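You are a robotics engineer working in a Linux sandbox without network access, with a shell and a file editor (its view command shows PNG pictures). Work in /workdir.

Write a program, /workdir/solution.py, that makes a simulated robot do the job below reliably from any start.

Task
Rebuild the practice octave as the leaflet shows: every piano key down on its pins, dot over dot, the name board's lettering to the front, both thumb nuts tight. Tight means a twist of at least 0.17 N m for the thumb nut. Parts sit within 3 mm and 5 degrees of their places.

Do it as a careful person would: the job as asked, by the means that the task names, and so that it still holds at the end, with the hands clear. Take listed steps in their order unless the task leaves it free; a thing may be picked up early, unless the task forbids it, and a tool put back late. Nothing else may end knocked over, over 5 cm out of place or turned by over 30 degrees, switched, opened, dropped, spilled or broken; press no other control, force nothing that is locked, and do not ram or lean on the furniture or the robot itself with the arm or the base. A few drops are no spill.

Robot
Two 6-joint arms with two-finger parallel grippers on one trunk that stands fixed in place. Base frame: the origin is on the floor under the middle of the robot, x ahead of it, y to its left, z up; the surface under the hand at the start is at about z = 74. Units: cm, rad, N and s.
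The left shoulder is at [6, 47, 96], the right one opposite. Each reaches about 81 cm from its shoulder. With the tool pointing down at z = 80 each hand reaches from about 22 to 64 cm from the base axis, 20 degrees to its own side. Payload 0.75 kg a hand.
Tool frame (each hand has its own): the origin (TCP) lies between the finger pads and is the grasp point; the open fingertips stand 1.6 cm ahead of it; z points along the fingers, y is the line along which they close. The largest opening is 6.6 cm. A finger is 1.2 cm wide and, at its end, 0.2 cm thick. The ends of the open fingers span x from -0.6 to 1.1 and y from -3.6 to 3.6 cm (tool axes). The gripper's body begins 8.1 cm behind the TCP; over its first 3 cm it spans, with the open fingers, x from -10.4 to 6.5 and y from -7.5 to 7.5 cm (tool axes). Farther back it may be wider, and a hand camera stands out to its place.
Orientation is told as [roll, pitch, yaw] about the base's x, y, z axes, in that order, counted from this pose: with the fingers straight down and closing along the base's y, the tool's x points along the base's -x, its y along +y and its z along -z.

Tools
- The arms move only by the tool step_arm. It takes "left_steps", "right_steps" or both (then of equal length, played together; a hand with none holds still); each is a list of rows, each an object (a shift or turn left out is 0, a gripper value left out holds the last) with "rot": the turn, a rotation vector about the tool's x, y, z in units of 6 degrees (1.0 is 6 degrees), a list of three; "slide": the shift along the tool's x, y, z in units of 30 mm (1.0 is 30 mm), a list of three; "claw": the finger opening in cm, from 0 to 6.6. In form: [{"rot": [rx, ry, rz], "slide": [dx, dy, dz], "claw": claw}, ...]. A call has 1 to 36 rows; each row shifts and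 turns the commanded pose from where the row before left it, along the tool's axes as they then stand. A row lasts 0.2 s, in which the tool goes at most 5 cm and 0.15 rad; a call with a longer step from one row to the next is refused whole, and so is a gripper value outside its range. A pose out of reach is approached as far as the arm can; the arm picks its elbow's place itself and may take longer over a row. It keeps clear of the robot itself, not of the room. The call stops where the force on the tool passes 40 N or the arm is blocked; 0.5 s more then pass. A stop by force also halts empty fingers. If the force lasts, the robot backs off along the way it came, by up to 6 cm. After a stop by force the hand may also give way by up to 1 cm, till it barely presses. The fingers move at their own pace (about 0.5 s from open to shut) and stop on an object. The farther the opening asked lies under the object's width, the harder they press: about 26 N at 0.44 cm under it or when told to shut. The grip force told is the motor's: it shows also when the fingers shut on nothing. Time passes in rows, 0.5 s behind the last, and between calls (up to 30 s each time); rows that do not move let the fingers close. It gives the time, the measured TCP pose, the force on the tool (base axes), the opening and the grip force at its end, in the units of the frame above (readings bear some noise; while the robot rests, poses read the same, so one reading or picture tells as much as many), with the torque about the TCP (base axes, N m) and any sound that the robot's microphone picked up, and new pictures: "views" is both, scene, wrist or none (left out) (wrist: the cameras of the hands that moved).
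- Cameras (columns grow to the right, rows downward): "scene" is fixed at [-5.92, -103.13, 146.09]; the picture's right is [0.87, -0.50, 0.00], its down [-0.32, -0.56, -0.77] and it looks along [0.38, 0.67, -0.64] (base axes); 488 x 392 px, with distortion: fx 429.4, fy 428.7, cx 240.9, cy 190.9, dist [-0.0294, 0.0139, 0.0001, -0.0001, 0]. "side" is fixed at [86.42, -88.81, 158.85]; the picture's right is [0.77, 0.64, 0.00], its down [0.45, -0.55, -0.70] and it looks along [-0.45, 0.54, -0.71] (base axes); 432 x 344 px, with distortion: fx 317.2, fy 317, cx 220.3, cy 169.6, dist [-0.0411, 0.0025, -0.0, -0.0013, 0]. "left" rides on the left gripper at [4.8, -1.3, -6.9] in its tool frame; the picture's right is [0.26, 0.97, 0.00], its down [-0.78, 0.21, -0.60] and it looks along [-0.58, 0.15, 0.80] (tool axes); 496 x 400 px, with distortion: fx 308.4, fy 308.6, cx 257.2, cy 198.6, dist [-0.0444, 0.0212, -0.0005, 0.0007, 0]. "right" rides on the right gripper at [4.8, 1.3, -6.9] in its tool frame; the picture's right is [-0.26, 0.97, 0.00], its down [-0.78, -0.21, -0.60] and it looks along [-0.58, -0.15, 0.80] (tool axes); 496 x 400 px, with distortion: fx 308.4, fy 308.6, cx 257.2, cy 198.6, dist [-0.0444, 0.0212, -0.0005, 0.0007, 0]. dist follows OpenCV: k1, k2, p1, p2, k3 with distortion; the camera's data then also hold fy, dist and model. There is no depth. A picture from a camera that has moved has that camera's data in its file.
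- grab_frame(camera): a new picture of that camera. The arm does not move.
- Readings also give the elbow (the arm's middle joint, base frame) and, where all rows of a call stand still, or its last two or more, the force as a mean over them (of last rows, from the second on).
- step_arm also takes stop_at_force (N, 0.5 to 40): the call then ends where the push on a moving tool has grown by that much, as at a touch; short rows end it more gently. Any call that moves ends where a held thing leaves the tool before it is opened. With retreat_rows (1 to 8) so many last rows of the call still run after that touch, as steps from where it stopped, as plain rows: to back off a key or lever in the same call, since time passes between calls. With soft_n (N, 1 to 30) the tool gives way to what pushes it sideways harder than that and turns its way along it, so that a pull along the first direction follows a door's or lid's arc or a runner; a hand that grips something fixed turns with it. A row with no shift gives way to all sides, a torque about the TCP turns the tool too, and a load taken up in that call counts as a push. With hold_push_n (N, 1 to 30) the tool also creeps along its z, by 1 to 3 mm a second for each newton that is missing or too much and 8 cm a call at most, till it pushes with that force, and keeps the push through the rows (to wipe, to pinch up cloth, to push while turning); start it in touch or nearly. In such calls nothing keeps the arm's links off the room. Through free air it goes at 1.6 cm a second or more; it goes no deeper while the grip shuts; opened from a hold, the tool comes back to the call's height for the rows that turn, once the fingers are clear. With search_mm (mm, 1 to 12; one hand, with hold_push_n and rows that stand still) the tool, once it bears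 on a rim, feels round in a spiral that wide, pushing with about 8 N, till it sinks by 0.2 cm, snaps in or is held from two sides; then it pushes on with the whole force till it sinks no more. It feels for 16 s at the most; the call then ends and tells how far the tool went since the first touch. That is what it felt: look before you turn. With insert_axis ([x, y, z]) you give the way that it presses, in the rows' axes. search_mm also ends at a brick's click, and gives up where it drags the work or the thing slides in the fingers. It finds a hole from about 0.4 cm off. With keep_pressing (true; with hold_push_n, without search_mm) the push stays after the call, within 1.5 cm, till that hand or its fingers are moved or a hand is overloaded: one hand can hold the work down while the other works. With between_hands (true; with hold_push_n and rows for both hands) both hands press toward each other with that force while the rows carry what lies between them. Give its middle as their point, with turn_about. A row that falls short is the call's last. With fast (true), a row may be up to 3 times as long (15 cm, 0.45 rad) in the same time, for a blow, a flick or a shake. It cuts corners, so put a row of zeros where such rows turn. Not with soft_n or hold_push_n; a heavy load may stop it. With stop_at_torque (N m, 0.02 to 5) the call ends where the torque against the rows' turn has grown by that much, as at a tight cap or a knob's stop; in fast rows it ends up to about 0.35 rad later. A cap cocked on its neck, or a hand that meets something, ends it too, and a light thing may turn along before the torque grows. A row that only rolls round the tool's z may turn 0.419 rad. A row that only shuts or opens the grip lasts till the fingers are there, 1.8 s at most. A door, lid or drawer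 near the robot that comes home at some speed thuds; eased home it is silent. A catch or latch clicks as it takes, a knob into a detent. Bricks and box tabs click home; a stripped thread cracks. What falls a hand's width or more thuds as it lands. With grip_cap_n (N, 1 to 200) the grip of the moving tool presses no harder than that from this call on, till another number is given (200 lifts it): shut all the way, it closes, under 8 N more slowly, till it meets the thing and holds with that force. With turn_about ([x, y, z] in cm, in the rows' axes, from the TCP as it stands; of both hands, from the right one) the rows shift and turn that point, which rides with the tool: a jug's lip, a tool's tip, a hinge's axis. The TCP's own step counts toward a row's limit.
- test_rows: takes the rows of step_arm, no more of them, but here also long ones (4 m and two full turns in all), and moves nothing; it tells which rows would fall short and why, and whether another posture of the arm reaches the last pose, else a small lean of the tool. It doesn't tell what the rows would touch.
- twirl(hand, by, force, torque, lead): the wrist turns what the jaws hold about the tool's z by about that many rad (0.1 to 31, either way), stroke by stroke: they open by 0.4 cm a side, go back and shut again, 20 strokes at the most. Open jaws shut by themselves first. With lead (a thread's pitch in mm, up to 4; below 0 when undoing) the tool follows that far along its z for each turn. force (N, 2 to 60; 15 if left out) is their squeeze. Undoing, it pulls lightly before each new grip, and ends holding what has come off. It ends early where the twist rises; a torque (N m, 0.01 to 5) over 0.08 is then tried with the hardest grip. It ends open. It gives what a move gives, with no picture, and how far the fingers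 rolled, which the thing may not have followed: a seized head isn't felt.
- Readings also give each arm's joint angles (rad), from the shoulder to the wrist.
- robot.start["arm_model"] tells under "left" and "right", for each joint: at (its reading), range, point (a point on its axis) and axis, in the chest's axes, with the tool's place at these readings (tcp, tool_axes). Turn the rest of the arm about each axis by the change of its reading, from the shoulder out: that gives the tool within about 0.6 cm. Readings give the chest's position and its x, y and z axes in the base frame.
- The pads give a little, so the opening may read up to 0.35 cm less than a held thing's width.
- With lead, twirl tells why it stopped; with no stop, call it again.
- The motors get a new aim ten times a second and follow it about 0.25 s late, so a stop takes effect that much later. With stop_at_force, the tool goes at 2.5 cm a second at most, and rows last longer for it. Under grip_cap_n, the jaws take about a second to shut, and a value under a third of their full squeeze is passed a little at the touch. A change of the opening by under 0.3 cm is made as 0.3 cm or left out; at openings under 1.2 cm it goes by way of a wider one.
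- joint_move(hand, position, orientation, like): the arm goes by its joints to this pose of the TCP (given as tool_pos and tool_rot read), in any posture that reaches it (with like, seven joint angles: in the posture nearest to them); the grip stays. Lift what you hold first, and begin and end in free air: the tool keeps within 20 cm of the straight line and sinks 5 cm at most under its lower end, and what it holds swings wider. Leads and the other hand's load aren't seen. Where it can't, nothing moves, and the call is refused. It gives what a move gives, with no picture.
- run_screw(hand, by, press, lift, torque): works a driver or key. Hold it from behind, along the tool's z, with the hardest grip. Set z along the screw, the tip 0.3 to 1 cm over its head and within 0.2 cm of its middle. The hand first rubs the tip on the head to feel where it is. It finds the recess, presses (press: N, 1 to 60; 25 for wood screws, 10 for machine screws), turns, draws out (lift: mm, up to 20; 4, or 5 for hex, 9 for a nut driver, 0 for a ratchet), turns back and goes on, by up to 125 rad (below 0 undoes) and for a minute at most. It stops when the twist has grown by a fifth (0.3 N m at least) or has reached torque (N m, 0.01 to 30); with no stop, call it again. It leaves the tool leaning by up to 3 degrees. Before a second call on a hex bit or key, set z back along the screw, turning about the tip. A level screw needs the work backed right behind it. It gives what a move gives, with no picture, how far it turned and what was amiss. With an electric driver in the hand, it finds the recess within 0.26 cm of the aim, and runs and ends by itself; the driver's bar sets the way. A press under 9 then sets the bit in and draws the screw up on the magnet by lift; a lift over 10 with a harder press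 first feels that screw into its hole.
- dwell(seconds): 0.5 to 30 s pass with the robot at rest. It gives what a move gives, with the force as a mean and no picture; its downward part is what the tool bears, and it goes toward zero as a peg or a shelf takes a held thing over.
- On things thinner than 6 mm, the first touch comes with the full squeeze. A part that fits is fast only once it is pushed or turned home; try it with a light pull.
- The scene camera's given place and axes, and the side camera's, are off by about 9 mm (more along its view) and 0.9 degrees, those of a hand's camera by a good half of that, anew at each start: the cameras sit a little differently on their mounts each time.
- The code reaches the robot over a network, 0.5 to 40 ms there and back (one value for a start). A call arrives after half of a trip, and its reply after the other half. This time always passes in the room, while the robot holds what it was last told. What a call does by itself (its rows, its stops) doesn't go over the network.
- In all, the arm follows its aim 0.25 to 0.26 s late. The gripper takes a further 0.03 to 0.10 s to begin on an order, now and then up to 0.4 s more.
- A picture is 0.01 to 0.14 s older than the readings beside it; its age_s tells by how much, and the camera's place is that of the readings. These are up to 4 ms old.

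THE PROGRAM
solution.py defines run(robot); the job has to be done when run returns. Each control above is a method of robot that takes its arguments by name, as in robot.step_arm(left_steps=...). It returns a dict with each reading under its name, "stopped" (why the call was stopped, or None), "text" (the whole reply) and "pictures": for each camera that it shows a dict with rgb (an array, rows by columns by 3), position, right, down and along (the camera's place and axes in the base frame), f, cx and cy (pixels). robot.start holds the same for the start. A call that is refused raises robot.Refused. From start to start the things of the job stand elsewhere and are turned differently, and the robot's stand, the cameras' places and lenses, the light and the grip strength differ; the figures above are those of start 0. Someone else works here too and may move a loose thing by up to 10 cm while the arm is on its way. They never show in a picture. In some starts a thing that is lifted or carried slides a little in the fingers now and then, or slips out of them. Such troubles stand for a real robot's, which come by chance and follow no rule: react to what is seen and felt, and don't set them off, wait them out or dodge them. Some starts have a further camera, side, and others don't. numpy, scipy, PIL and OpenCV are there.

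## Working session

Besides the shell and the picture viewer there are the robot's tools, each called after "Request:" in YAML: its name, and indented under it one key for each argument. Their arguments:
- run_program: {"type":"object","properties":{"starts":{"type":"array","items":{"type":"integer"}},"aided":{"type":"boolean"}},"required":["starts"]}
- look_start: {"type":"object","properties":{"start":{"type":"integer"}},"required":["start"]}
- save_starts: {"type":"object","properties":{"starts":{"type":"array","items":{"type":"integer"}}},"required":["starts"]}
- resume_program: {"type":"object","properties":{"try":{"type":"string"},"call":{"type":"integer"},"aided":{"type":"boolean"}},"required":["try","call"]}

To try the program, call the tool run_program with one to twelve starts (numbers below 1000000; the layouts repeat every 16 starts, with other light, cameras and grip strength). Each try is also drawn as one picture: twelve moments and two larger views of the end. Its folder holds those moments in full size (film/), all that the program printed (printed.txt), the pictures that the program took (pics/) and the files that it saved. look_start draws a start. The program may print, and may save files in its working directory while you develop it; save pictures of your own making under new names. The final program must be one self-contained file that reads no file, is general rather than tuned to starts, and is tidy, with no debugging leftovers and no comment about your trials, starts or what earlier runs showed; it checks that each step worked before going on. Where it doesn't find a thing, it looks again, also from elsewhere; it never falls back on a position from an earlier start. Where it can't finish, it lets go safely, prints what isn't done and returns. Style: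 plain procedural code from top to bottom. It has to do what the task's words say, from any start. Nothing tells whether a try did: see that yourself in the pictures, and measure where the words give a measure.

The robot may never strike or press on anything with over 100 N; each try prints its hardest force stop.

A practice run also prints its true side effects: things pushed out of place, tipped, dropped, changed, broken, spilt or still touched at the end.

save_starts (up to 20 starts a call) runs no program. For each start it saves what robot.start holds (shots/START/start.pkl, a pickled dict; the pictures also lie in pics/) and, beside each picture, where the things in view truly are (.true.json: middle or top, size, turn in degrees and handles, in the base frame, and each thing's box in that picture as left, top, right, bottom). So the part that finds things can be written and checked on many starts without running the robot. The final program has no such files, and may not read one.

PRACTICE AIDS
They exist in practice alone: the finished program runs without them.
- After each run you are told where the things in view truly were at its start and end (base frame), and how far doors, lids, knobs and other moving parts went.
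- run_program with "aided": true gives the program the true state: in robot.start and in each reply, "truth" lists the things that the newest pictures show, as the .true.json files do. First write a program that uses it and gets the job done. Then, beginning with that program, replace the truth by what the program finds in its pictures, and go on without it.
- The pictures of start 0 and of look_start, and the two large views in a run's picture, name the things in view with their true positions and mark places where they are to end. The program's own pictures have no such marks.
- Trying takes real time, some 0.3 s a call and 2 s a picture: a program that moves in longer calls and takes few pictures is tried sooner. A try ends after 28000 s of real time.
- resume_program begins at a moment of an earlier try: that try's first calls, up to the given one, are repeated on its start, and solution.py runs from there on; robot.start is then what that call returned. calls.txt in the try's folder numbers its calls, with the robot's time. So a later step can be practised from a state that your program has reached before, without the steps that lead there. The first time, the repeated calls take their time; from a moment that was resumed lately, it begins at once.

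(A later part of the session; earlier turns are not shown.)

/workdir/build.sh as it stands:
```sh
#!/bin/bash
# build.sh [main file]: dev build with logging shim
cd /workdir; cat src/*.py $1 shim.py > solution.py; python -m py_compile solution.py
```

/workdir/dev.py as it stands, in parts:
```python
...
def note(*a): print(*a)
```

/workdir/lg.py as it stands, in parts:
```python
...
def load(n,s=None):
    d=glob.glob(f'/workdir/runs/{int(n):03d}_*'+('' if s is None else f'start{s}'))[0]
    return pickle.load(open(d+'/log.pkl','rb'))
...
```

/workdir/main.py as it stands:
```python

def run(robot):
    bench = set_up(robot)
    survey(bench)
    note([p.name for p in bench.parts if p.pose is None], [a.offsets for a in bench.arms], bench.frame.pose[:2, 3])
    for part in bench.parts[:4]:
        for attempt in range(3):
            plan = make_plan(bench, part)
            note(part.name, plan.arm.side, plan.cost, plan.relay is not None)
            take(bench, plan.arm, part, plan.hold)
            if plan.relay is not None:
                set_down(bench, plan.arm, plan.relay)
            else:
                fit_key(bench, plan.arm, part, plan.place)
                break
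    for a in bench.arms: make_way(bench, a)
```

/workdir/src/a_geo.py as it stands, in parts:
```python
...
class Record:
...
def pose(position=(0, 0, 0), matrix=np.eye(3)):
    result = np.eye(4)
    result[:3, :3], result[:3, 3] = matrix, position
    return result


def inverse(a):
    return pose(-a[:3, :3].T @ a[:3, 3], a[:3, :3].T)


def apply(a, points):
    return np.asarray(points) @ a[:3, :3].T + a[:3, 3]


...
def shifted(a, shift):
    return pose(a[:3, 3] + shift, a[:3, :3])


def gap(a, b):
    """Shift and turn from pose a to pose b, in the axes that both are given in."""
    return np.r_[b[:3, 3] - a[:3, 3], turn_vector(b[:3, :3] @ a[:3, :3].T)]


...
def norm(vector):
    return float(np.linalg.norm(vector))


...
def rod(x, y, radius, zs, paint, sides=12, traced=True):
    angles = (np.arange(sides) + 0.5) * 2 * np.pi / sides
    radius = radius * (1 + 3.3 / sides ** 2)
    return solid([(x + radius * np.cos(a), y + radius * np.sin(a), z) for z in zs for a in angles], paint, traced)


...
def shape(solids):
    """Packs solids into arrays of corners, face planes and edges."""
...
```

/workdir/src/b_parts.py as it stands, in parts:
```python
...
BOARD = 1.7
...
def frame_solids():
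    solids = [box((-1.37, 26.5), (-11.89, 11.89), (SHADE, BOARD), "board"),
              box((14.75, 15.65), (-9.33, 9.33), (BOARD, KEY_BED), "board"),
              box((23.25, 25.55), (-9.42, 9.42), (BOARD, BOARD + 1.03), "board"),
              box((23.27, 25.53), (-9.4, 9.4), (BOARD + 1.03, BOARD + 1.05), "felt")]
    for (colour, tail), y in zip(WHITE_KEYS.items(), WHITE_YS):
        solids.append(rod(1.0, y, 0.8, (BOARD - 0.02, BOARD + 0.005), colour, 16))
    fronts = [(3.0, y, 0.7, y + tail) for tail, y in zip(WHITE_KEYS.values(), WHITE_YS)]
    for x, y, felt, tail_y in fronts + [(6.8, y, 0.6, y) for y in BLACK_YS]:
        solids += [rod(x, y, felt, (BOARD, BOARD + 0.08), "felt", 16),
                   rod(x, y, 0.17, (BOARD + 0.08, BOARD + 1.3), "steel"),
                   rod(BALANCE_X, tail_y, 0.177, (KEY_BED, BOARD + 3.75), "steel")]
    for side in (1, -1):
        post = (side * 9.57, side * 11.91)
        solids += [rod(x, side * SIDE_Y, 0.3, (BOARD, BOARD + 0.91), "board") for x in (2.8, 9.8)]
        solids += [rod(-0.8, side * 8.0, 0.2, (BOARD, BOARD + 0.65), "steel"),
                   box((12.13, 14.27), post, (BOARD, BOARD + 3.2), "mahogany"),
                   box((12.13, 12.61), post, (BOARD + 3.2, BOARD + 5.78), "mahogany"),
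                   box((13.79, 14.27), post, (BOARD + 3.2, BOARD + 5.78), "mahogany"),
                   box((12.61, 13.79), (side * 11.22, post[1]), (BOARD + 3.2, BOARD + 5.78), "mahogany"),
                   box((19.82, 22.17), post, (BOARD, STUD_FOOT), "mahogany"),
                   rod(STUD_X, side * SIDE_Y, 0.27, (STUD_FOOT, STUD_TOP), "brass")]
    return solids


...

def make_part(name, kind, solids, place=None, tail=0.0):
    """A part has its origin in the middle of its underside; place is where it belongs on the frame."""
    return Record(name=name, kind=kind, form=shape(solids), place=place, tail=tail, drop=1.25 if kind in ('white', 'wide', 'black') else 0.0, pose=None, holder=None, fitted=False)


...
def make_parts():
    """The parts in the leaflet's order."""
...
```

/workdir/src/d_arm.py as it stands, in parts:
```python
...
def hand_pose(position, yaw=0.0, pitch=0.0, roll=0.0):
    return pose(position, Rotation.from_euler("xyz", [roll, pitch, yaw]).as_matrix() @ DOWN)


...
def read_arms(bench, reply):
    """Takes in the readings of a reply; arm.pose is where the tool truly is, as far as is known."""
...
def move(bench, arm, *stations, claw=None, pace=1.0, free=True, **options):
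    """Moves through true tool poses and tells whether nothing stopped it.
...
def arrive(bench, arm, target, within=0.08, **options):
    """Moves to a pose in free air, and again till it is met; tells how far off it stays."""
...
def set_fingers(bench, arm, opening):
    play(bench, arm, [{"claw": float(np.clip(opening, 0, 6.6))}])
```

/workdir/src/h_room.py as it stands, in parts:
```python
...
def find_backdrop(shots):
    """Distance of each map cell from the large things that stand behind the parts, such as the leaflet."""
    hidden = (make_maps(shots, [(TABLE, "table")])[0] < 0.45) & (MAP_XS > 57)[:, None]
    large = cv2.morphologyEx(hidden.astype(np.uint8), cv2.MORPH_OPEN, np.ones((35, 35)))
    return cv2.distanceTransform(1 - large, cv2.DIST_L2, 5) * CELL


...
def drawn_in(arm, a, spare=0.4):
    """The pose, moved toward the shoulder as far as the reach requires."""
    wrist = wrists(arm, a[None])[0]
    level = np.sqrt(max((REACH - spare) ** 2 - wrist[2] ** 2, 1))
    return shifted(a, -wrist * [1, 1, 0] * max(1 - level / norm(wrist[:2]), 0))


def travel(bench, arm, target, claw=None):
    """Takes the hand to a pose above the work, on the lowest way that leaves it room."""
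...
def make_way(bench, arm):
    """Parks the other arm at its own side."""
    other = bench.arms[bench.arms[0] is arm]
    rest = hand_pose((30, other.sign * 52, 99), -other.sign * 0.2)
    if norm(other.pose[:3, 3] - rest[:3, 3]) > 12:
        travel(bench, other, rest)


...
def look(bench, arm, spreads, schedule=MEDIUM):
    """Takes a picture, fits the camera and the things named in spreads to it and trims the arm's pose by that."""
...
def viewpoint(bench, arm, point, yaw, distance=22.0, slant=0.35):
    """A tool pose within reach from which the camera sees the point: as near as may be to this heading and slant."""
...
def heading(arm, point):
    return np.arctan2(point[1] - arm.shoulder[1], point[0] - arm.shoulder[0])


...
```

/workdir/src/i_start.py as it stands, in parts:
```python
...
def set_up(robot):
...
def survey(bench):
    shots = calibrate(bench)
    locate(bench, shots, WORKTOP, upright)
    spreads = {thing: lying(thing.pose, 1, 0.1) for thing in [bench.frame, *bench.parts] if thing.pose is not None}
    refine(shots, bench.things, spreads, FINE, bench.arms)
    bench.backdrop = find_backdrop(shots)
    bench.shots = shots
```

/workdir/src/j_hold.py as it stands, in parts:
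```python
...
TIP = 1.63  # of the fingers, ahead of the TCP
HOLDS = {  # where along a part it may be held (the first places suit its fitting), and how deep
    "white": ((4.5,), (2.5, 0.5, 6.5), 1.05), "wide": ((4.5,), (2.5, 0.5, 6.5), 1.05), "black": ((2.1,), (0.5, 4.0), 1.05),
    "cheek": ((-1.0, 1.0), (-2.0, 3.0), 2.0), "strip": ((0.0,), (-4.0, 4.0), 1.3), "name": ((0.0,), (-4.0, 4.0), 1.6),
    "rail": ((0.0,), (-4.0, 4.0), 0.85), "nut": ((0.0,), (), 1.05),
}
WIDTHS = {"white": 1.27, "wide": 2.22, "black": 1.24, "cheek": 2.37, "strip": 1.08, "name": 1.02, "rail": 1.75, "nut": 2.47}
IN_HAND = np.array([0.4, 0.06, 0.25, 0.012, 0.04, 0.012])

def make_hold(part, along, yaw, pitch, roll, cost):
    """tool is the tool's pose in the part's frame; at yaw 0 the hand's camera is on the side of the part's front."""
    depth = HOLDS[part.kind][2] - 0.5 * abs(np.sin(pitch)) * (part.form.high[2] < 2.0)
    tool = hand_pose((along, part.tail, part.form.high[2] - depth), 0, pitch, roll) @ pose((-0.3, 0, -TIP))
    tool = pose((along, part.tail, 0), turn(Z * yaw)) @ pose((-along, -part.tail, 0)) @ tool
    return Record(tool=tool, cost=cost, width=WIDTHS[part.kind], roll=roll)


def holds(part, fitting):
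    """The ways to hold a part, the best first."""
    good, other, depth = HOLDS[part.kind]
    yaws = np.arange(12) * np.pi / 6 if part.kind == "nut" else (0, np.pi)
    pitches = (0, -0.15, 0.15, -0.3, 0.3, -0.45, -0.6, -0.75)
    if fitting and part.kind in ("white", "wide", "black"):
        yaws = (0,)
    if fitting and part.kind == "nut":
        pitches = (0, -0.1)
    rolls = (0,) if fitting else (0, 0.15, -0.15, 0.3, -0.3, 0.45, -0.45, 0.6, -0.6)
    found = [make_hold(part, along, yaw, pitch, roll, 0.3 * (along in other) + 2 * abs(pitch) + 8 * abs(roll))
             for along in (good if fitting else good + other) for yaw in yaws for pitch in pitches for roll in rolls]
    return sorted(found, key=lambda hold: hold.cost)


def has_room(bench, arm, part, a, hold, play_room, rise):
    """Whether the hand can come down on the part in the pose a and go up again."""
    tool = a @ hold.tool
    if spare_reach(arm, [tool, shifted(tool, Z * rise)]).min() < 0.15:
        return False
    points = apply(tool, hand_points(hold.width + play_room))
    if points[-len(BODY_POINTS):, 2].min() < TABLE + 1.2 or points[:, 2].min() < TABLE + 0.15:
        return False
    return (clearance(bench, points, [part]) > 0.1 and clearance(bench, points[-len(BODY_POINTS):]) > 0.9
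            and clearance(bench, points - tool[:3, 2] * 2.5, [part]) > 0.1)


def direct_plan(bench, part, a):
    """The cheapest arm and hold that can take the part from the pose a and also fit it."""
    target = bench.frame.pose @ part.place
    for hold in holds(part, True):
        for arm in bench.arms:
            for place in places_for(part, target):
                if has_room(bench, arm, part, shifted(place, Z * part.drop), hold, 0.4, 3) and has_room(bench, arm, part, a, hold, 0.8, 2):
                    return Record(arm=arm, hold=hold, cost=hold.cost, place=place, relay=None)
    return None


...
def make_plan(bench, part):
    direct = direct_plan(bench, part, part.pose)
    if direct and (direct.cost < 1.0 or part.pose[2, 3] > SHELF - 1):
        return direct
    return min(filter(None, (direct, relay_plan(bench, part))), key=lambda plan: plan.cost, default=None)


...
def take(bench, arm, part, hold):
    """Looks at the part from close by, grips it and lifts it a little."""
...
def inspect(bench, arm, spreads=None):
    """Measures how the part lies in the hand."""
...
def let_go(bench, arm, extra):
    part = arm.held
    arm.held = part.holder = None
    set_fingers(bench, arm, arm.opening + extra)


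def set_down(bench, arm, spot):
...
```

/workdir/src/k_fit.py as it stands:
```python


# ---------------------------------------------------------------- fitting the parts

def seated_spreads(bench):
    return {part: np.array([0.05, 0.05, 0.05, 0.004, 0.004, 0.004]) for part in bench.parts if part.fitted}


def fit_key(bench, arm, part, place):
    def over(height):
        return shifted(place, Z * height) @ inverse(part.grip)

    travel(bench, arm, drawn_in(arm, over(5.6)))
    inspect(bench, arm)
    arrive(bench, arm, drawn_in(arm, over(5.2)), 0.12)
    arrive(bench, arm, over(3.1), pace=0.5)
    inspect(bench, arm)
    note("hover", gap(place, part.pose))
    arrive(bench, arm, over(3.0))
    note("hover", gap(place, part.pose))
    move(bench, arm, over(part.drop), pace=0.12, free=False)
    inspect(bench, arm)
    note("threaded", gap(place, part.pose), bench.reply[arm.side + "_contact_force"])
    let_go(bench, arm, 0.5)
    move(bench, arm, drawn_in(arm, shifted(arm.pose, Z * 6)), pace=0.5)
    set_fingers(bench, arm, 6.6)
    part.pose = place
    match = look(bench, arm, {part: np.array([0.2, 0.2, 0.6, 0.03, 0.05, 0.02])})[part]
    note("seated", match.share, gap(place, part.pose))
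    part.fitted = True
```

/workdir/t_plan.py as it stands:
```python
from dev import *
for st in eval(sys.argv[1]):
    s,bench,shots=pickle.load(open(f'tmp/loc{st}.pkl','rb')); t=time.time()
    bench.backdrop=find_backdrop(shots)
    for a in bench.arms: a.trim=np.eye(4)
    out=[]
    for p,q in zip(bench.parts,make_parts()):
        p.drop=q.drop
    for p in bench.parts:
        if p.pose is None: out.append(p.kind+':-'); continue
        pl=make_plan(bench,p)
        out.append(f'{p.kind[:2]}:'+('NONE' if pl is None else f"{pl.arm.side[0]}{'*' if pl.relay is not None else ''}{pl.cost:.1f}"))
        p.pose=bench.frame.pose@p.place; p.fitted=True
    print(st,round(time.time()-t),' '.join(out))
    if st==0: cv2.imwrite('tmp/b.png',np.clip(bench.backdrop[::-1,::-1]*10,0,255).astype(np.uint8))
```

View /workdir/tmp/a.png

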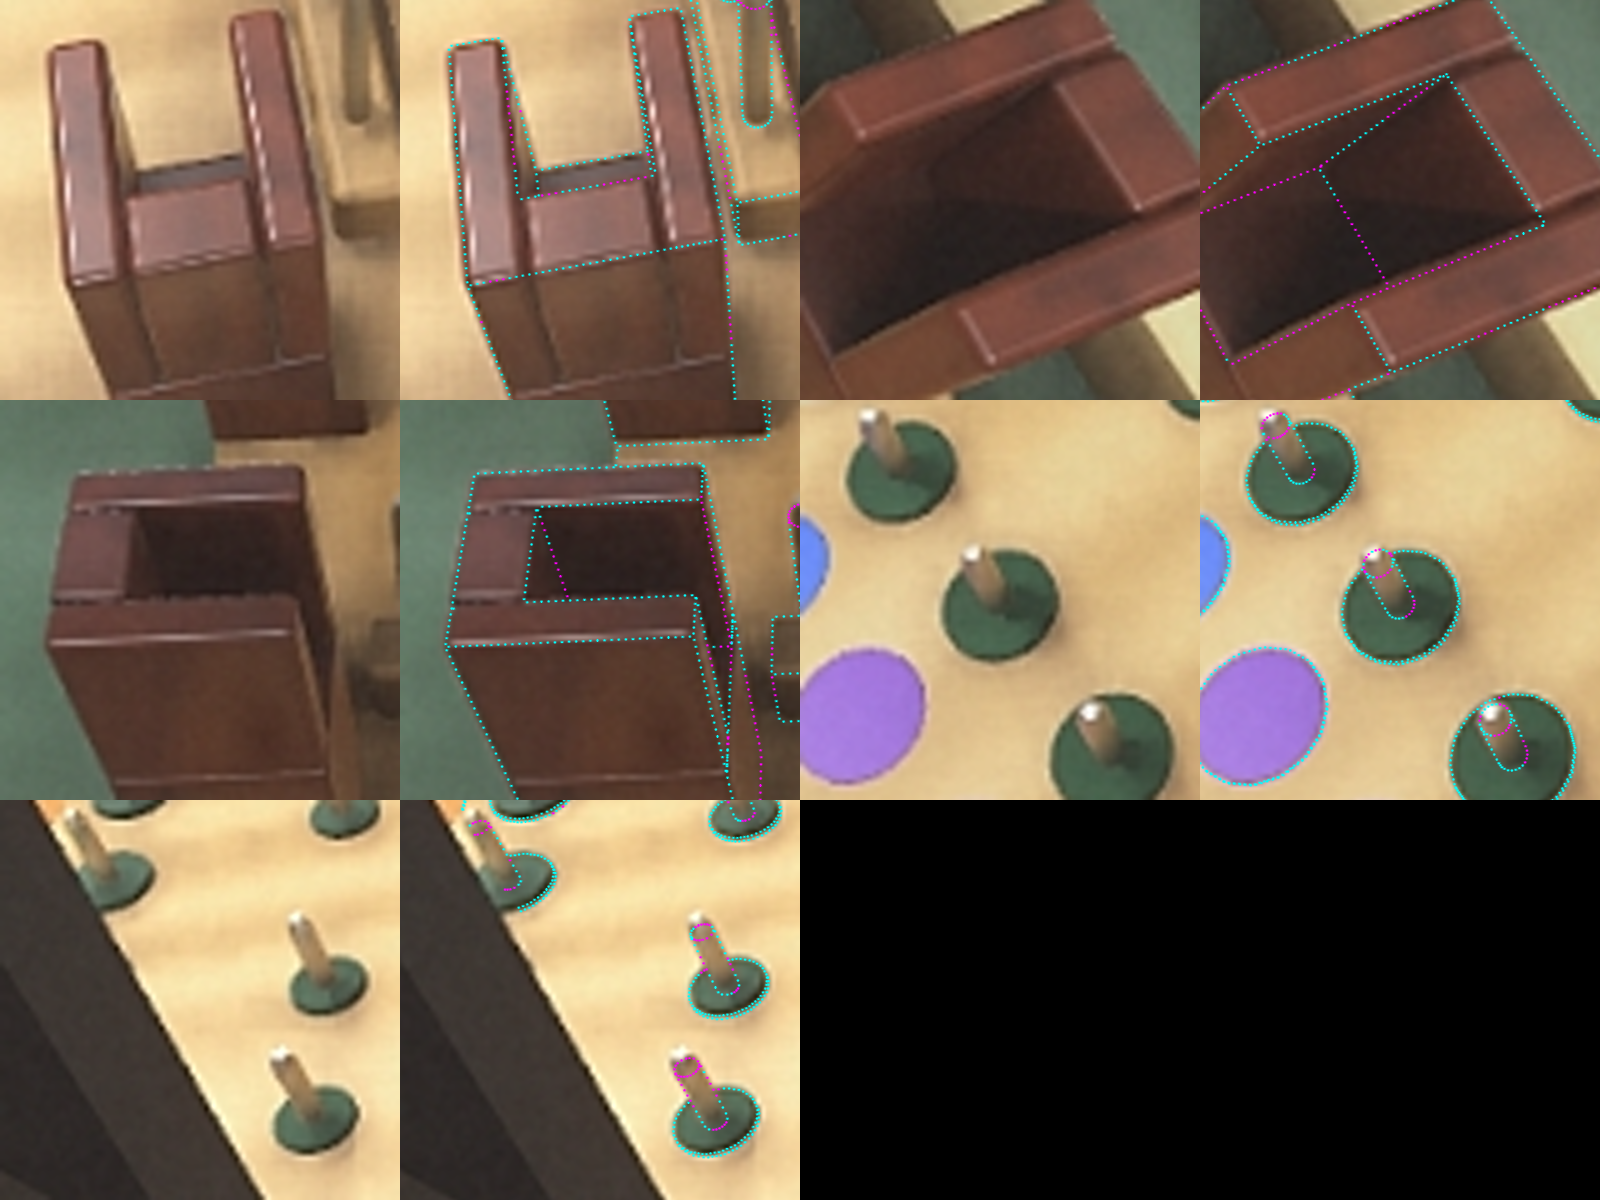

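```bash
cd /workdir && python - <<'E'
p='src/b_parts.py'; s=open(p).read()
s=s.replace("rod(x, y, 0.17, (BOARD + 0.08, BOARD + 1.3), \"steel\")","rod(x, y, 0.17, (BOARD + 0.08, BOARD + 1.45), \"steel\")")
s=s.replace("""def make_part(name, kind, solids, place=None, tail=0.0):
    \"\"\"A part has its origin in the middle of its underside; place is where it belongs on the frame.\"\"\"
    return Record(name=name, kind=kind, form=shape(solids), place=place, tail=tail, drop=1.25 if kind in ('white', 'wide', 'black') else 0.0, pose=None, holder=None, fitted=False)
""","""def handling(width, depth, grips, spare_grips, heights):
    \"\"\"How a kind of part is handled.

    It is held so deep, for its fitting at one of the grips along it. Over its place it clears the frame at the
    first height, clears its pins at the second and is let go at the third.
    \"\"\"
    return dict(zip(("clear", "entry", "drop"), heights), width=width, depth=depth, grips=grips, spare_grips=spare_grips)


KEYS = ("white", "wide", "black")
KINDS = {
    "white": handling(1.27, 1.05, (4.5,), (2.5, 0.5, 6.5), (5.2, 3.3, 1.25)),
    "wide": handling(2.22, 1.05, (4.5,), (2.5, 0.5, 6.5), (5.2, 3.3, 1.25)),
    "black": handling(1.24, 1.05, (2.1,), (0.5, 4.0), (4.2, 3.3, 1.25)),
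    "cheek": handling(2.37, 1.05, (0.0, 2.0), (-1.5, 3.5), (6.3, 1.5, 0.1)),
    "strip": handling(1.08, 0.7, (0.0,), (-4.0, 4.0), (3.8, 1.9, 0.35)),
    "name": handling(1.02, 1.4, (0.0,), (-4.0, 4.0), (3.6, 2.95, 0.2)),
    "rail": handling(1.75, 0.85, (0.0,), (-4.0, 4.0), (3.4, 2.6, 0.15)),
    "nut": handling(2.47, 1.05, (0.0,), (), (2.2, 1.4, 0.6)),
}


def make_part(name, kind, solids, place=None, tail=0.0):
    \"\"\"A part has its origin in the middle of its underside; place is where it belongs on the frame.\"\"\"
    return Record(name=name, kind=kind, form=shape(solids), place=place, tail=tail, pose=None, holder=None,
                  fitted=False, **KINDS.get(kind, {}))
""")
open(p,'w').write(s)
p='src/j_hold.py'; s=open(p).read()
a=s.index('HOLDS = {'); b=s.index('IN_HAND =')
s=s[:a]+s[b:]
s=s.replace('''    depth = HOLDS[part.kind][2] - 0.5 * abs(np.sin(pitch)) * (part.form.high[2] < 2.0)
    tool = hand_pose((along, part.tail, part.form.high[2] - depth), 0, pitch, roll) @ pose((-0.3, 0, -TIP))
''','''    top = 1.8 if part.kind in KEYS else part.form.high[2]
    depth = part.depth - 0.4 * abs(np.sin(pitch))
    tool = hand_pose((along, part.tail, top - depth), 0, pitch, roll) @ pose((-0.3 * (part.kind != "nut"), 0, -TIP))
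''')
s=s.replace("return Record(tool=tool, cost=cost, width=WIDTHS[part.kind], roll=roll)","return Record(tool=tool, cost=cost, roll=roll)")
s=s.replace("    good, other, depth = HOLDS[part.kind]\n","    good, other = part.grips, part.spare_grips\n")
s=s.replace('part.kind in ("white", "wide", "black")','part.kind in KEYS')
s=s.replace("hold.width","part.width").replace("WIDTHS[part.kind]","part.width").replace("HOLDS[part.kind][2]","part.depth")
s=s.replace("shifted(place, Z * part.drop), hold, 0.4, 3)","shifted(place, Z * (part.entry if part.kind == 'strip' else part.drop)), hold, 0.4, 3)")
open(p,'w').write(s)
open('src/k_fit.py','w').write('''

# ---------------------------------------------------------------- fitting the parts

LOOSE = np.array([0.2, 0.2, 0.5, 0.02, 0.04, 0.02])


def fit(bench, arm, part, place):
    def over(height):
        return shifted(place, Z * height) @ inverse(part.grip)

    travel(bench, arm, drawn_in(arm, over(part.clear + 0.4)))
    inspect(bench, arm)
    arrive(bench, arm, drawn_in(arm, over(part.clear)), 0.12)
    for attempt in range(4):
        arrive(bench, arm, over(part.entry), 0.12, pace=0.5)
        inspect(bench, arm)
        arrive(bench, arm, over(part.entry))
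        note("hover", gap(place, part.pose))
        move(bench, arm, over(part.drop), pace=0.12, free=False)
        note("down", gap(place, part.pose), bench.reply[arm.side + "_contact_force"])
        inspect(bench, arm)
        error = gap(place, part.pose)
        note("threaded", error, bench.reply[arm.side + "_contact_force"])
        if error[2] < part.drop + 0.45 and norm(error[3:5]) < 0.04:
            break
    if part.kind == "nut":
        for _ in range(4):
            read_arms(bench, bench.robot.twirl(hand=arm.side, by=31, force=15, torque=0.25, lead=1.0))
            note(bench.reply["text"], gap(place, part.pose))
            if "twist" in bench.reply["text"]:
                break
        arm.aim = arm.read
    let_go(bench, arm, 0.4)
    move(bench, arm, drawn_in(arm, shifted(arm.pose, Z * 6)), pace=0.5)
    set_fingers(bench, arm, 6.6)
    part.pose = place
    match = look(bench, arm, {part: LOOSE})[part]
    note("seated", match.share, gap(place, part.pose))
    for along, turned in ((-0.6, 0), (0.3, 0.6)):
        point = apply(place, (along * part.form.high[0], 0, 1.5))
        a = viewpoint(bench, arm, point, heading(arm, point) * turned, distance=19, slant=0.7)
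        if a is not None:
            travel(bench, arm, a)
            part.pose = place
            match = look(bench, arm, {part: LOOSE})[part]
            note("checked", match.share, match.count, gap(place, part.pose))
    part.fitted = True
''')
open('main.py','w').write('''

def run(robot):
    bench = set_up(robot)
    survey(bench)
    note([p.name for p in bench.parts if p.pose is None], [a.offsets for a in bench.arms], bench.frame.pose[:2, 3])
    for part in bench.parts:
        for attempt in range(4):
            plan = make_plan(bench, part)
            if plan is None:
                note(part.name, "no plan")
                break
            note("==", part.name, plan.arm.side, plan.cost, plan.relay is not None)
            try:
                take(bench, plan.arm, part, plan.hold)
            except Setback as e:
                note("setback", e)
                if part.pose is None: return
                continue
            if plan.relay is not None:
                set_down(bench, plan.arm, plan.relay)
            else:
                fit(bench, plan.arm, part, plan.place)
                break
    for a in bench.arms: make_way(bench, a)
''')
open('t_plan.py','w').write('''from dev import *
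for st in eval(sys.argv[1]):
    s,bench,shots=pickle.load(open(f'tmp/loc{st}.pkl','rb')); t=time.time()
    bench.backdrop=find_backdrop(shots)
    for a in bench.arms: a.trim=np.eye(4)
    out=[]
    new=make_parts()
    for p,q in zip(bench.parts,new): q.pose=p.pose
    f=bench.frame.pose; bench.frame=make_part('frame','fixed',frame_solids()); bench.frame.pose=f
    bench.parts=new; bench.things=[bench.frame,bench.platform,*new]
    for p in bench.parts:
        if p.pose is None: out.append(p.kind+':-'); continue
        pl=make_plan(bench,p)
        out.append(f'{p.kind[:2]}:'+('NONE' if pl is None else f"{pl.arm.side[0]}{'*' if pl.relay is not None else ''}{pl.cost:.1f}"))
        p.pose=bench.frame.pose@p.place; p.fitted=True
    print(st,round(time.time()-t),' '.join(out))
''')
E
./build.sh main.py; OMP_NUM_THREADS=1 python t_plan.py "range(8)" > tmp/p1.txt & OMP_NUM_THREADS=1 python t_plan.py "range(8,16)" > tmp/p2.txt; wait; cat tmp/p1.txt tmp/p2.txt
```

```text
0 1 wh:r0.0 wh:r1.2 wh:r0.0 wh:r0.0 wh:l*1.2 wh:r0.0 wh:r0.0 wi:r0.0 bl:r0.0 bl:l*1.2 bl:l*1.2 bl:r0.6 bl:r0.0 ch:r0.0 ch:r0.0 st:NONE na:l*2.1 ra:r0.0 nu:r0.0 nu:r0.0
1 2 wh:r0.0 wh:l*1.2 wh:r0.0 wh:r*2.1 wh:l*1.2 wh:r0.0 wh:l*1.2 wi:r0.0 bl:l*1.2 bl:l*1.2 bl:r0.9 bl:r0.0 bl:r0.0 ch:NONE ch:r0.0 st:l0.6 na:l*1.2 ra:NONE nu:r0.0 nu:r0.0
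2 1 wh:r0.0 wh:l*1.2 wh:r0.0 wh:r0.3 wh:l*1.2 wh:r0.0 wh:l*1.2 wi:r0.0 bl:l*1.2 bl:r0.9 bl:l*1.2 bl:r0.0 bl:r0.0 ch:r*2.4 ch:l*2.7 st:l*3.6 na:l*1.2 ra:r0.0 nu:r0.0 nu:r0.0
3 2 wh:r0.0 wh:l*1.2 wh:r0.0 wh:r0.6 wh:l*1.2 wh:r0.0 wh:l*1.2 wi:r0.0 bl:l*1.2 bl:l*1.2 bl:l*1.2 bl:r0.6 bl:r0.0 ch:r0.0 ch:r0.9 st:l1.5 na:l*1.8 ra:r0.0 nu:r*2.0 nu:r0.0
4 3 wh:r0.6 wh:l0.3 wh:r0.0 wh:l0.9 wh:l*1.2 wh:r0.0 wh:l*1.2 wi:r0.0 bl:l0.0 bl:r0.0 bl:l*1.2 bl:l*1.2 bl:r0.3 ch:l*2.7 ch:r0.9 st:l0.0 na:l*4.8 ra:r0.0 nu:r*1.2 nu:r*2.1
5 2 wh:r0.0 wh:l*1.2 wh:r0.0 wh:r0.6 wh:l*1.2 wh:r0.0 wh:l*1.2 wi:r0.0 bl:l*1.2 bl:l*1.2 bl:l*1.2 bl:r0.3 bl:r0.0 ch:r0.9 ch:r*5.1 st:l0.6 na:l*4.8 ra:r0.0 nu:r*2.6 nu:r0.2
6 1 wh:r0.0 wh:l*1.2 wh:r0.0 wh:r0.0 wh:l*1.2 wh:r0.0 wh:l*1.2 wi:r0.0 bl:l*1.2 bl:l*1.2 bl:r0.6 bl:r*2.4 bl:r0.0 ch:r0.3 ch:r*3.9 st:l0.6 na:l*2.1 ra:r0.0 nu:r0.0 nu:r0.0
7 1 wh:r0.0 wh:l*1.2 wh:r0.0 wh:r0.3 wh:l*1.2 wh:r0.0 wh:l*1.2 wi:r0.0 bl:l*1.2 bl:l*1.2 bl:l*1.2 bl:r*1.8 bl:r0.0 ch:r0.9 ch:r*2.7 st:l0.6 na:l*2.4 ra:r0.0 nu:r0.2 nu:r0.0
8 2 wh:r0.0 wh:l*1.2 wh:r0.0 wh:r0.3 wh:l*1.2 wh:r0.0 wh:l*1.2 wi:r0.0 bl:l*1.2 bl:l*1.2 bl:l*1.2 bl:r0.0 bl:r0.0 ch:r*4.8 ch:r0.0 st:l0.6 na:l*1.8 ra:r0.3 nu:r0.2 nu:r0.2
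9 2 wh:r0.0 wh:l*1.2 wh:r0.0 wh:r0.6 wh:l*1.2 wh:r0.0 wh:l*1.2 wi:r0.0 bl:l*1.2 bl:l*1.2 bl:r0.9 bl:r0.6 bl:r0.0 ch:r0.3 ch:r1.5 st:l0.6 na:l*3.0 ra:r0.0 nu:r*2.3 nu:r0.0
10 2 wh:r0.0 wh:l*1.2 wh:r0.0 wh:r0.0 wh:l*1.2 wh:r0.0 wh:l*1.2 wi:r0.0 bl:l*1.2 bl:r0.6 bl:l*1.2 bl:r0.0 bl:r0.0 ch:l*2.7 ch:l*3.0 st:l0.6 na:l*1.8 ra:r0.0 nu:r0.2 nu:r*1.5
11 2 wh:r0.0 wh:l*1.2 wh:r0.0 wh:r0.0 wh:l*1.2 wh:r0.0 wh:r0.9 wi:r0.0 bl:r0.0 bl:l*1.2 bl:r0.3 bl:l*1.2 bl:r0.0 ch:r1.2 ch:r0.0 st:l1.2 na:l*1.5 ra:r0.3 nu:r0.0 nu:r*1.8
12 2 wh:r0.3 white:- wh:r0.0 wh:l0.3 white:- wh:r0.0 wh:l*1.2 wi:r0.0 bl:l0.0 bl:l0.0 bl:l*1.2 bl:r0.3 bl:r0.0 ch:l1.2 ch:r0.9 st:l0.0 na:l0.0 ra:r0.0 nu:r*1.5 nu:r0.0
13 2 wh:r1.2 wh:l0.6 wh:r0.3 wh:l1.2 wh:l*1.2 wh:r0.0 wh:l*1.2 wi:r0.0 bl:r*1.8 bl:r0.6 bl:l*1.2 bl:l*1.2 bl:l*1.2 ch:r*2.7 ch:l*5.1 st:l0.0 na:l1.2 ra:NONE nu:NONE nu:r0.2
14 2 wh:r0.0 wh:l*1.2 wh:r0.0 wh:r0.0 wh:l*1.2 wh:r0.0 wh:l*1.2 wi:r0.0 bl:l*1.2 bl:l*1.2 bl:l*1.2 bl:r0.0 bl:r0.3 ch:r1.2 ch:r*6.6 st:l*5.1 na:l*3.6 ra:r0.0 nu:r0.2 nu:r0.2
15 1 wh:r0.0 wh:l*1.2 wh:r0.0 wh:r0.0 wh:l*1.2 wh:r0.0 wh:l*1.2 wi:r0.0 bl:l0.9 bl:r0.0 bl:r0.6 bl:l*1.2 bl:r0.0 ch:r0.0 ch:r0.0 st:NONE na:l1.2 ra:r0.0 nu:r0.0 nu:r0.0
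```

Request:
run_program:
  starts: [9,11]
  aided: false

```text
start 9: the program ran to its end; ended at 640 s after 379 calls; force stops 1, the hardest at 44 N; side effects: octave cheek2 is still touched; picture: runs/012_start9/film.png
truly, at the start (base frame, cm): red dot piano key middle [34.1, -35.3, 74.9], turned -90.0 degrees; orange dot piano key middle [35.2, 16.5, 74.9], turned -90.0 degrees; yellow dot piano key middle [38.0, -47.0, 74.9], turned -90.0 degrees; green dot piano key middle [41.9, 0.2, 74.9], turned -88.0 degrees; teal dot piano key middle [39.5, 27.8, 74.9], turned -94.0 degrees; blue dot piano key middle [35.1, -56.1, 74.9], turned -88.0 degrees; purple dot piano key middle [36.2, 10.4, 74.9], turned -90.0 degrees; pink dot piano key middle [39.7, -42.4, 74.9], turned -89.0 degrees; black piano key middle [39.4, 21.9, 75.5], turned -82.0 degrees; black piano key middle [36.5, 6.5, 75.5], turned -91.0 degrees; black piano key middle [37.9, -31.2, 75.5], turned -86.0 degrees; black piano key middle [41.8, -51.8, 75.5], turned -91.0 degrees; black piano key middle [35.4, 32.7, 75.5], turned -86.0 degrees; cheek block middle [64.0, -4.7, 76.2], turned 157.0 degrees; cheek block middle [61.7, -25.0, 76.2], turned -66.0 degrees; front strip middle [56.5, 19.2, 75.1], turned -90.0 degrees
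truly, at the end (base frame, cm): red dot piano key middle [39.5, -6.8, 77.8], turned -90.0 degrees; orange dot piano key middle [39.5, -9.1, 77.8], turned -90.0 degrees; yellow dot piano key middle [39.6, -11.4, 77.8], turned -90.0 degrees; green dot piano key middle [41.9, 0.2, 74.9], turned -88.0 degrees; teal dot piano key middle [39.4, -16.1, 77.8], turned -90.0 degrees; blue dot piano key middle [39.5, -18.5, 77.8], turned -90.0 degrees; purple dot piano key middle [39.6, -20.9, 77.8], turned -90.0 degrees; pink dot piano key middle [39.6, -23.2, 77.8], turned -90.0 degrees; black piano key middle [41.8, -7.7, 78.4], turned -90.0 degrees; black piano key middle [41.9, -17.3, 78.4], turned -89.0 degrees; black piano key middle [41.9, -20.0, 78.4], turned -90.0 degrees; black piano key middle [41.8, -14.7, 78.4], turned -90.0 degrees; black piano key middle [35.4, 32.7, 75.5], turned -86.0 degrees; cheek block middle [64.0, -4.7, 76.2], turned 157.0 degrees; cheek block middle [33.3, -3.7, 81.4], turned -91.0 degrees; front strip middle [56.5, 19.2, 75.1], turned -90.0 degrees
Traceback (most recent call last):
  File "solution.py", line 1415, in run
    try: _run(_L)
         ~~~~^^^^
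  File "solution.py", line 1381, in run
    fit(bench, plan.arm, part, plan.place)
    ~~~^^^^^^^^^^^^^^^^^^^^^^^^^^^^^^^^^^^
  File "solution.py", line 1326, in fit
    arrive(bench, arm, over(part.entry), 0.12, pace=0.5)
    ~~~~~~^^^^^^^^^^^^^^^^^^^^^^^^^^^^^^^^^^^^^^^^^^^^^^
  File "solution.py", line 568, in arrive
    raise Setback("the hand met something")
<run_path>.Setback: the hand met something

start 11: the program ran to its end; ended at 825 s after 491 calls; force stops 0; side effects: none; picture: runs/012_start11/film.png
truly, at the start (base frame, cm): red dot piano key middle [39.0, -41.7, 74.9], turned -89.0 degrees; orange dot piano key middle [37.8, 13.5, 74.9], turned -92.0 degrees; yellow dot piano key middle [36.2, -52.4, 74.9], turned -94.0 degrees; green dot piano key middle [38.5, -3.2, 74.9], turned -96.0 degrees; teal dot piano key middle [42.7, 21.4, 74.9], turned 87.0 degrees; blue dot piano key middle [36.3, -64.4, 74.9], turned -96.0 degrees; purple dot piano key middle [35.3, 6.7, 74.9], turned -90.0 degrees; pink dot piano key middle [39.3, -46.1, 74.9], turned -91.0 degrees; black piano key middle [39.4, 17.2, 75.5], turned -90.0 degrees; black piano key middle [37.4, 3.1, 75.5], turned -90.0 degrees; black piano key middle [49.2, -36.2, 75.5], turned -92.0 degrees; black piano key middle [33.4, -58.3, 75.5], turned -97.0 degrees; black piano key middle [38.0, 27.8, 75.5], turned -90.0 degrees; cheek block middle [58.3, -8.3, 76.2], turned -171.0 degrees; cheek block middle [62.4, -30.8, 76.2], turned -100.0 degrees; front strip middle [42.3, 33.9, 75.1], turned -174.0 degrees
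truly, at the end (base frame, cm): red dot piano key middle [39.5, -11.8, 77.8], turned -90.0 degrees; orange dot piano key middle [39.5, -14.1, 77.8], turned -90.0 degrees; yellow dot piano key middle [39.5, -16.5, 77.8], turned -90.0 degrees; green dot piano key middle [39.6, -18.8, 77.8], turned -90.0 degrees; teal dot piano key middle [39.4, -21.2, 77.8], turned -90.0 degrees; blue dot piano key middle [39.5, -23.5, 77.8], turned -90.0 degrees; purple dot piano key middle [39.6, -25.9, 77.8], turned -90.0 degrees; pink dot piano key middle [39.5, -28.2, 77.8], turned -90.0 degrees; black piano key middle [41.8, -19.7, 78.4], turned -90.0 degrees; black piano key middle [41.9, -22.3, 78.4], turned -90.0 degrees; black piano key middle [41.9, -25.1, 78.4], turned -90.0 degrees; black piano key middle [42.0, -12.7, 78.4], turned -89.0 degrees; black piano key middle [41.8, -15.6, 78.4], turned -90.0 degrees; cheek block middle [32.3, -31.4, 78.6], turned -92.0 degrees; front strip middle [42.3, 33.9, 75.1], turned -174.0 degrees; name board middle [59.1, 17.2, 75.7], turned -85.0 degrees
```

```bash
cd /workdir; grep -v "inspect\|hover" runs/012_start9/notes.txt | cut -c1-200 | grep -v "gripped\|down\|take" | head -120
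```

```text
[38 t=74] [] [array([-0.016, -0.007,  0.008,  0.049, -0.015, -0.032]), array([ 0.021, -0.001,  0.001, -0.041,  0.017,  0.004])] [ 26.557 -14.91 ]
[38 t=74] == red key right 0.0 False
[57 t=120] threaded [-0.001 -0.041  1.078  0.001  0.004 -0.001] [8.9, 9.7, -2.1]
[61 t=125] seated 0.56 [-0.01  -0.067  0.056 -0.015 -0.004 -0.003]
[63 t=128] checked 0.6 321.0 [ 0.05  -0.078  0.047 -0.026 -0.004 -0.005]
[65 t=131] checked 0.67 184.0 [-0.006 -0.047  0.098 -0.001 -0.001 -0.004]
[65 t=131] == orange key left 1.2 True
[79 t=157] == orange key right 0.0 False
[95 t=186] threaded [-0.014 -0.059  1.323  0.003  0.005  0.   ] [-0.7, -0.4, -1.4]
[99 t=191] seated 0.63 [ 0.028 -0.059 -0.236 -0.021 -0.022  0.001]
[101 t=194] checked 0.63 267.0 [ 0.038  0.002  0.014 -0.    -0.005 -0.001]
[103 t=198] checked 0.53 175.0 [ 0.056  0.043 -0.06  -0.004 -0.008 -0.002]
[103 t=198] == yellow key right 0.0 False
[118 t=221] threaded [ 0.104  0.043  1.247  0.004 -0.001  0.   ] [6.7, 4.2, -1.8]
[122 t=226] seated 0.72 [ 0.049 -0.013  0.01  -0.029 -0.006 -0.   ]
[124 t=229] checked 0.61 314.0 [ 0.101  0.027  0.022 -0.003 -0.005  0.001]
[126 t=232] checked 0.53 174.0 [ 0.008  0.013  0.131 -0.001  0.001  0.001]
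[126 t=232] green key no plan
[126 t=232] == teal key left 1.2 True
[140 t=257] == teal key right 0.0 False
[156 t=286] threaded [-0.047 -0.035  1.26  -0.001  0.001 -0.006] [-2.2, -2.5, -1.8]
[160 t=292] seated 0.79 [-0.024 -0.068 -0.312 -0.034 -0.028 -0.   ]
[162 t=294] checked 0.61 313.0 [-0.065  0.017  0.023 -0.006 -0.003 -0.002]
[164 t=297] checked 0.68 173.0 [ 0.035  0.081 -0.152 -0.003 -0.01  -0.004]
[164 t=297] == blue key right 0.0 False
[180 t=322] threaded [-0.088  0.028  1.364  0.002  0.003 -0.002] [0.8, 0.4, -1.0]
[184 t=328] seated 0.64 [ 0.02  -0.038 -0.115 -0.022 -0.014 -0.   ]
[186 t=331] checked 0.61 315.0 [ 0.05   0.029  0.014  0.005 -0.004 -0.002]
[188 t=334] checked 0.54 175.0 [ 0.096  0.041 -0.093 -0.002 -0.009 -0.003]
[188 t=334] == purple key left 1.2 True
[202 t=359] == purple key right 0.0 False
[220 t=391] threaded [-0.008 -0.033  1.229 -0.003  0.003  0.003] [-0.3, 0.3, -2.1]
[224 t=397] seated 0.6 [ 0.03  -0.026 -0.046 -0.013 -0.011  0.002]
[226 t=400] checked 0.56 312.0 [ 0.044  0.022  0.028  0.007 -0.002 -0.001]
[228 t=403] checked 0.49 175.0 [ 0.122  0.013 -0.074  0.006 -0.008  0.001]
[228 t=403] == pink key right 0.0 False
[244 t=426] threaded [ 0.089 -0.015  1.243 -0.    -0.004  0.003] [4.9, 2.0, -1.1]
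[248 t=431] seated 0.76 [ 0.039 -0.003  0.074 -0.    -0.005 -0.001]
[250 t=434] checked 0.56 259.0 [ 0.083 -0.014  0.037  0.003 -0.005 -0.002]
[252 t=437] checked 0.6 177.0 [ 0.064 -0.042  0.065 -0.001 -0.004 -0.   ]
[252 t=437] == black key left 1.2 True
[266 t=461] == black key right 0.0 False
[285 t=494] threaded [-0.07  -0.043  1.173 -0.011  0.005 -0.003] [5.9, 5.9, -1.4]
[289 t=499] seated 0.76 [-0.057 -0.009 -0.142  0.001 -0.017  0.004]
[291 t=502] checked 0.65 99.0 [-0.301  0.109  0.198  0.045 -0.    -0.003]
[293 t=505] checked 0.74 106.0 [ 0.029  0.03  -0.122 -0.013 -0.013 -0.001]
[293 t=505] black key no plan
[293 t=505] == black key right 0.0 False
[312 t=534] threaded [-0.058 -0.002  1.096  0.003  0.    -0.001] [1.8, 2.8, -1.1]
[316 t=539] seated 0.63 [-0.073 -0.012 -0.056 -0.017 -0.013  0.002]
[318 t=542] checked 0.43 187.0 [-0.059 -0.055  0.011 -0.023 -0.008  0.001]
[320 t=546] checked 0.47 80.0 [ 0.015 -0.024 -0.105  0.022 -0.012  0.01 ]
[320 t=546] == black key right 0.9 False
[335 t=572] threaded [ 0.092  0.024  1.256 -0.001 -0.003  0.001] [4.1, 4.5, -1.7]
[339 t=579] seated 0.59 [-0.004  0.066  0.057  0.032 -0.003 -0.005]
[341 t=583] checked 0.39 170.0 [-0.004 -0.028  0.05  -0.005 -0.004 -0.003]
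[343 t=586] checked 0.7 91.0 [-0.242 -0.155  0.401 -0.01   0.015  0.002]
[343 t=586] == black key right 0.0 False
[359 t=609] threaded [ 0.026  0.049  1.197  0.023  0.002 -0.003] [-0.2, -0.5, -0.4]
[363 t=614] seated 0.48 [-0.018  0.02   0.135  0.025  0.     0.007]
[365 t=617] checked 0.47 141.0 [ 0.016 -0.044  0.044 -0.01  -0.003  0.008]
[367 t=620] checked 0.66 88.0 [-0.228 -0.14   0.413 -0.012  0.015  0.009]
[367 t=620] == cheek block right 0.3 False
[379 t=640]    ! stopped in row 4 (right hand): the force on the tool passed its limit at 44 N (the readings are from after the stop); the commanded pose is now the measured one []
[379 t=640] Traceback (most recent call last):
  File "solution.py", line 1415, in run
    try: _run(_L)
         ~~~~^^^^
  File "solution.py", line 1381, in run
    fit(bench, plan.arm, part, plan.place)
    ~~~^^^^^^^^^^^^^^^^^^^^^^^^^^^^^^^^^^^
  File "solution.py", line 1326, in fit
    arrive(bench, arm, over(part.entry), 0.12, pace=0.5)
    ~~~~~~^^^^^^^^^^^^^^^^^^^^^^^^^^^^^^^^^^^^^^^^^^^^^^
  File "solution.py", line 568, in arrive
    raise Setback("the hand met something")
<run_path>.Setback: the hand met something
```

```bash
cd /workdir && sed -n '/== cheek/,$p' runs/012_start11/notes.txt | cut -c1-200; echo; sed -n '/== cheek/,$p' runs/012_start9/notes.txt | cut -c1-200 | head -30
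```

```text
[428 t=721] == cheek block right 1.5 False
[430 t=726] take cheek block right 0.59 77.0 [ 0.028  0.033  0.    -0.    -0.     0.006]
[433 t=730] gripped 2.3 [ 0.003  0.071  0.023 -0.001 -0.002 -0.001]
[435 t=733] inspect 0.52 113.0 0.55 19.0 [ 0.079 -0.006  0.019  0.002 -0.003  0.001] [ 0.145 -0.011 -0.05  -0.     0.001  0.   ]
[437 t=739] inspect 0.64 113.0 0.0 0.0 [ 0.     0.005  0.003 -0.     0.004 -0.001] [ 0.026 -0.171 -0.141  0.003 -0.001  0.002]
[442 t=745] inspect 0.51 75.0 0.41 148.0 [ 0.005  0.007 -0.004  0.001 -0.    -0.001] [ 0.017 -0.004  0.167  0.015  0.005 -0.009]
[443 t=748] hover [ 0.024 -0.029  1.609 -0.002 -0.001 -0.002]
[444 t=750] down [0.025 0.038 0.159 0.003 0.002 0.001] [0.6, 0.3, -1.0]
[445 t=750] inspect 0.19 16.0 0.54 203.0 [ 0.035  0.001  0.001  0.    -0.    -0.   ] [ 0.008 -0.07   0.124 -0.002  0.008  0.004]
[445 t=750] threaded [-0.001  0.007  0.27  -0.006  0.018 -0.002] [3.2, 5.0, -1.1]
[449 t=756] seated 0.21 [-0.072 -0.008 -0.131  0.002  0.013 -0.003]
[451 t=764] checked 0.47 115.0 [ 0.092 -0.021 -0.181 -0.009 -0.013 -0.002]
[453 t=768] checked 0.28 108.0 [ 0.009  0.036 -0.04   0.004  0.007 -0.01 ]
[453 t=768] == cheek block right 0.0 False
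[455 t=773] take cheek block right 0.56 81.0 [ 0.052 -0.008 -0.    -0.     0.     0.   ]
[464 t=785] gripped 2.3 [ 0.127  0.046  0.323  0.004 -0.006  0.001]
[466 t=787] inspect 0.5 110.0 0.0 0.0 [ 0.048 -0.006  0.034  0.001  0.001  0.002] [ 0.009 -0.157  0.03   0.002  0.     0.001]
[468 t=792] inspect 0.45 108.0 0.23 13.0 [-0.026 -0.002  0.013 -0.001 -0.007 -0.   ] [ 0.022  0.062 -0.019  0.001 -0.001 -0.003]
[474 t=800] inspect 0.09 108.0 0.04 131.0 [ 0.142  0.024  0.396 -0.007  0.007  0.009] [-0.074  0.044 -0.053  0.001  0.003 -0.003]
[478 t=806] hover [ 0.064  0.161  1.517  0.003 -0.002 -0.002]
[479 t=808] down [ 0.196  0.154  0.275  0.004 -0.008  0.003] [-3.5, -0.1, 17.6]
[480 t=808] inspect 0.01 97.0 0.03 130.0 [ 0.253  0.081  0.178 -0.016  0.008  0.006] [-0.033 -0.013  0.016 -0.001  0.001 -0.004]
[480 t=808] threaded [ 0.46   0.243  0.377 -0.014 -0.001  0.01 ] [-4.4, 0.7, 16.6]
[484 t=813] seated 0.06 [-0.165 -0.013 -0.665 -0.001  0.004 -0.005]
[486 t=816] checked 0.14 108.0 [-0.064 -0.327  0.163  0.009  0.015  0.018]
[488 t=819] checked 0.08 137.0 [ 0.047 -0.058 -0.051  0.003  0.012 -0.007]
[488 t=819] == front strip left 1.2 False
[491 t=826] take front strip left 0.23 109.0 [ 0.05   0.1   -0.     0.    -0.    -0.001]
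[491 t=826] setback the part is not where it was

[367 t=620] == cheek block right 0.3 False
[369 t=624] take cheek block right 0.56 113.0 [ 0.073  0.043  0.    -0.    -0.     0.003]
[372 t=628] gripped 2.3 [-0.05   0.042 -0.008 -0.002 -0.    -0.002]
[374 t=631] inspect 0.36 148.0 0.0 0.0 [ 0.026 -0.003 -0.019  0.003 -0.017  0.004] [ 0.017 -0.062 -0.025  0.     0.002  0.001]
[376 t=635] inspect 0.38 150.0 0.31 125.0 [-0.156 -0.004  0.004  0.002 -0.028 -0.001] [-0.156 -0.02  -0.166  0.002  0.006  0.001]
[379 t=640]    ! stopped in row 4 (right hand): the force on the tool passed its limit at 44 N (the readings are from after the stop); the commanded pose is now the measured one []
[379 t=640] Traceback (most recent call last):
  File "solution.py", line 1415, in run
    try: _run(_L)
         ~~~~^^^^
  File "solution.py", line 1381, in run
    fit(bench, plan.arm, part, plan.place)
    ~~~^^^^^^^^^^^^^^^^^^^^^^^^^^^^^^^^^^^
  File "solution.py", line 1326, in fit
    arrive(bench, arm, over(part.entry), 0.12, pace=0.5)
    ~~~~~~^^^^^^^^^^^^^^^^^^^^^^^^^^^^^^^^^^^^^^^^^^^^^^
  File "solution.py", line 568, in arrive
    raise Setback("the hand met something")
<run_path>.Setback: the hand met something
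```

```bash
cd /workdir && python lk.py 12 11 "[437,442,445,449,451,453,468,474,480,484,488,491]" 0.8 4; cp tmp/a.png tmp/b.png; python lk.py 12 9 "[369,374,376]" 1.05 3
```

```text
(no output)
```

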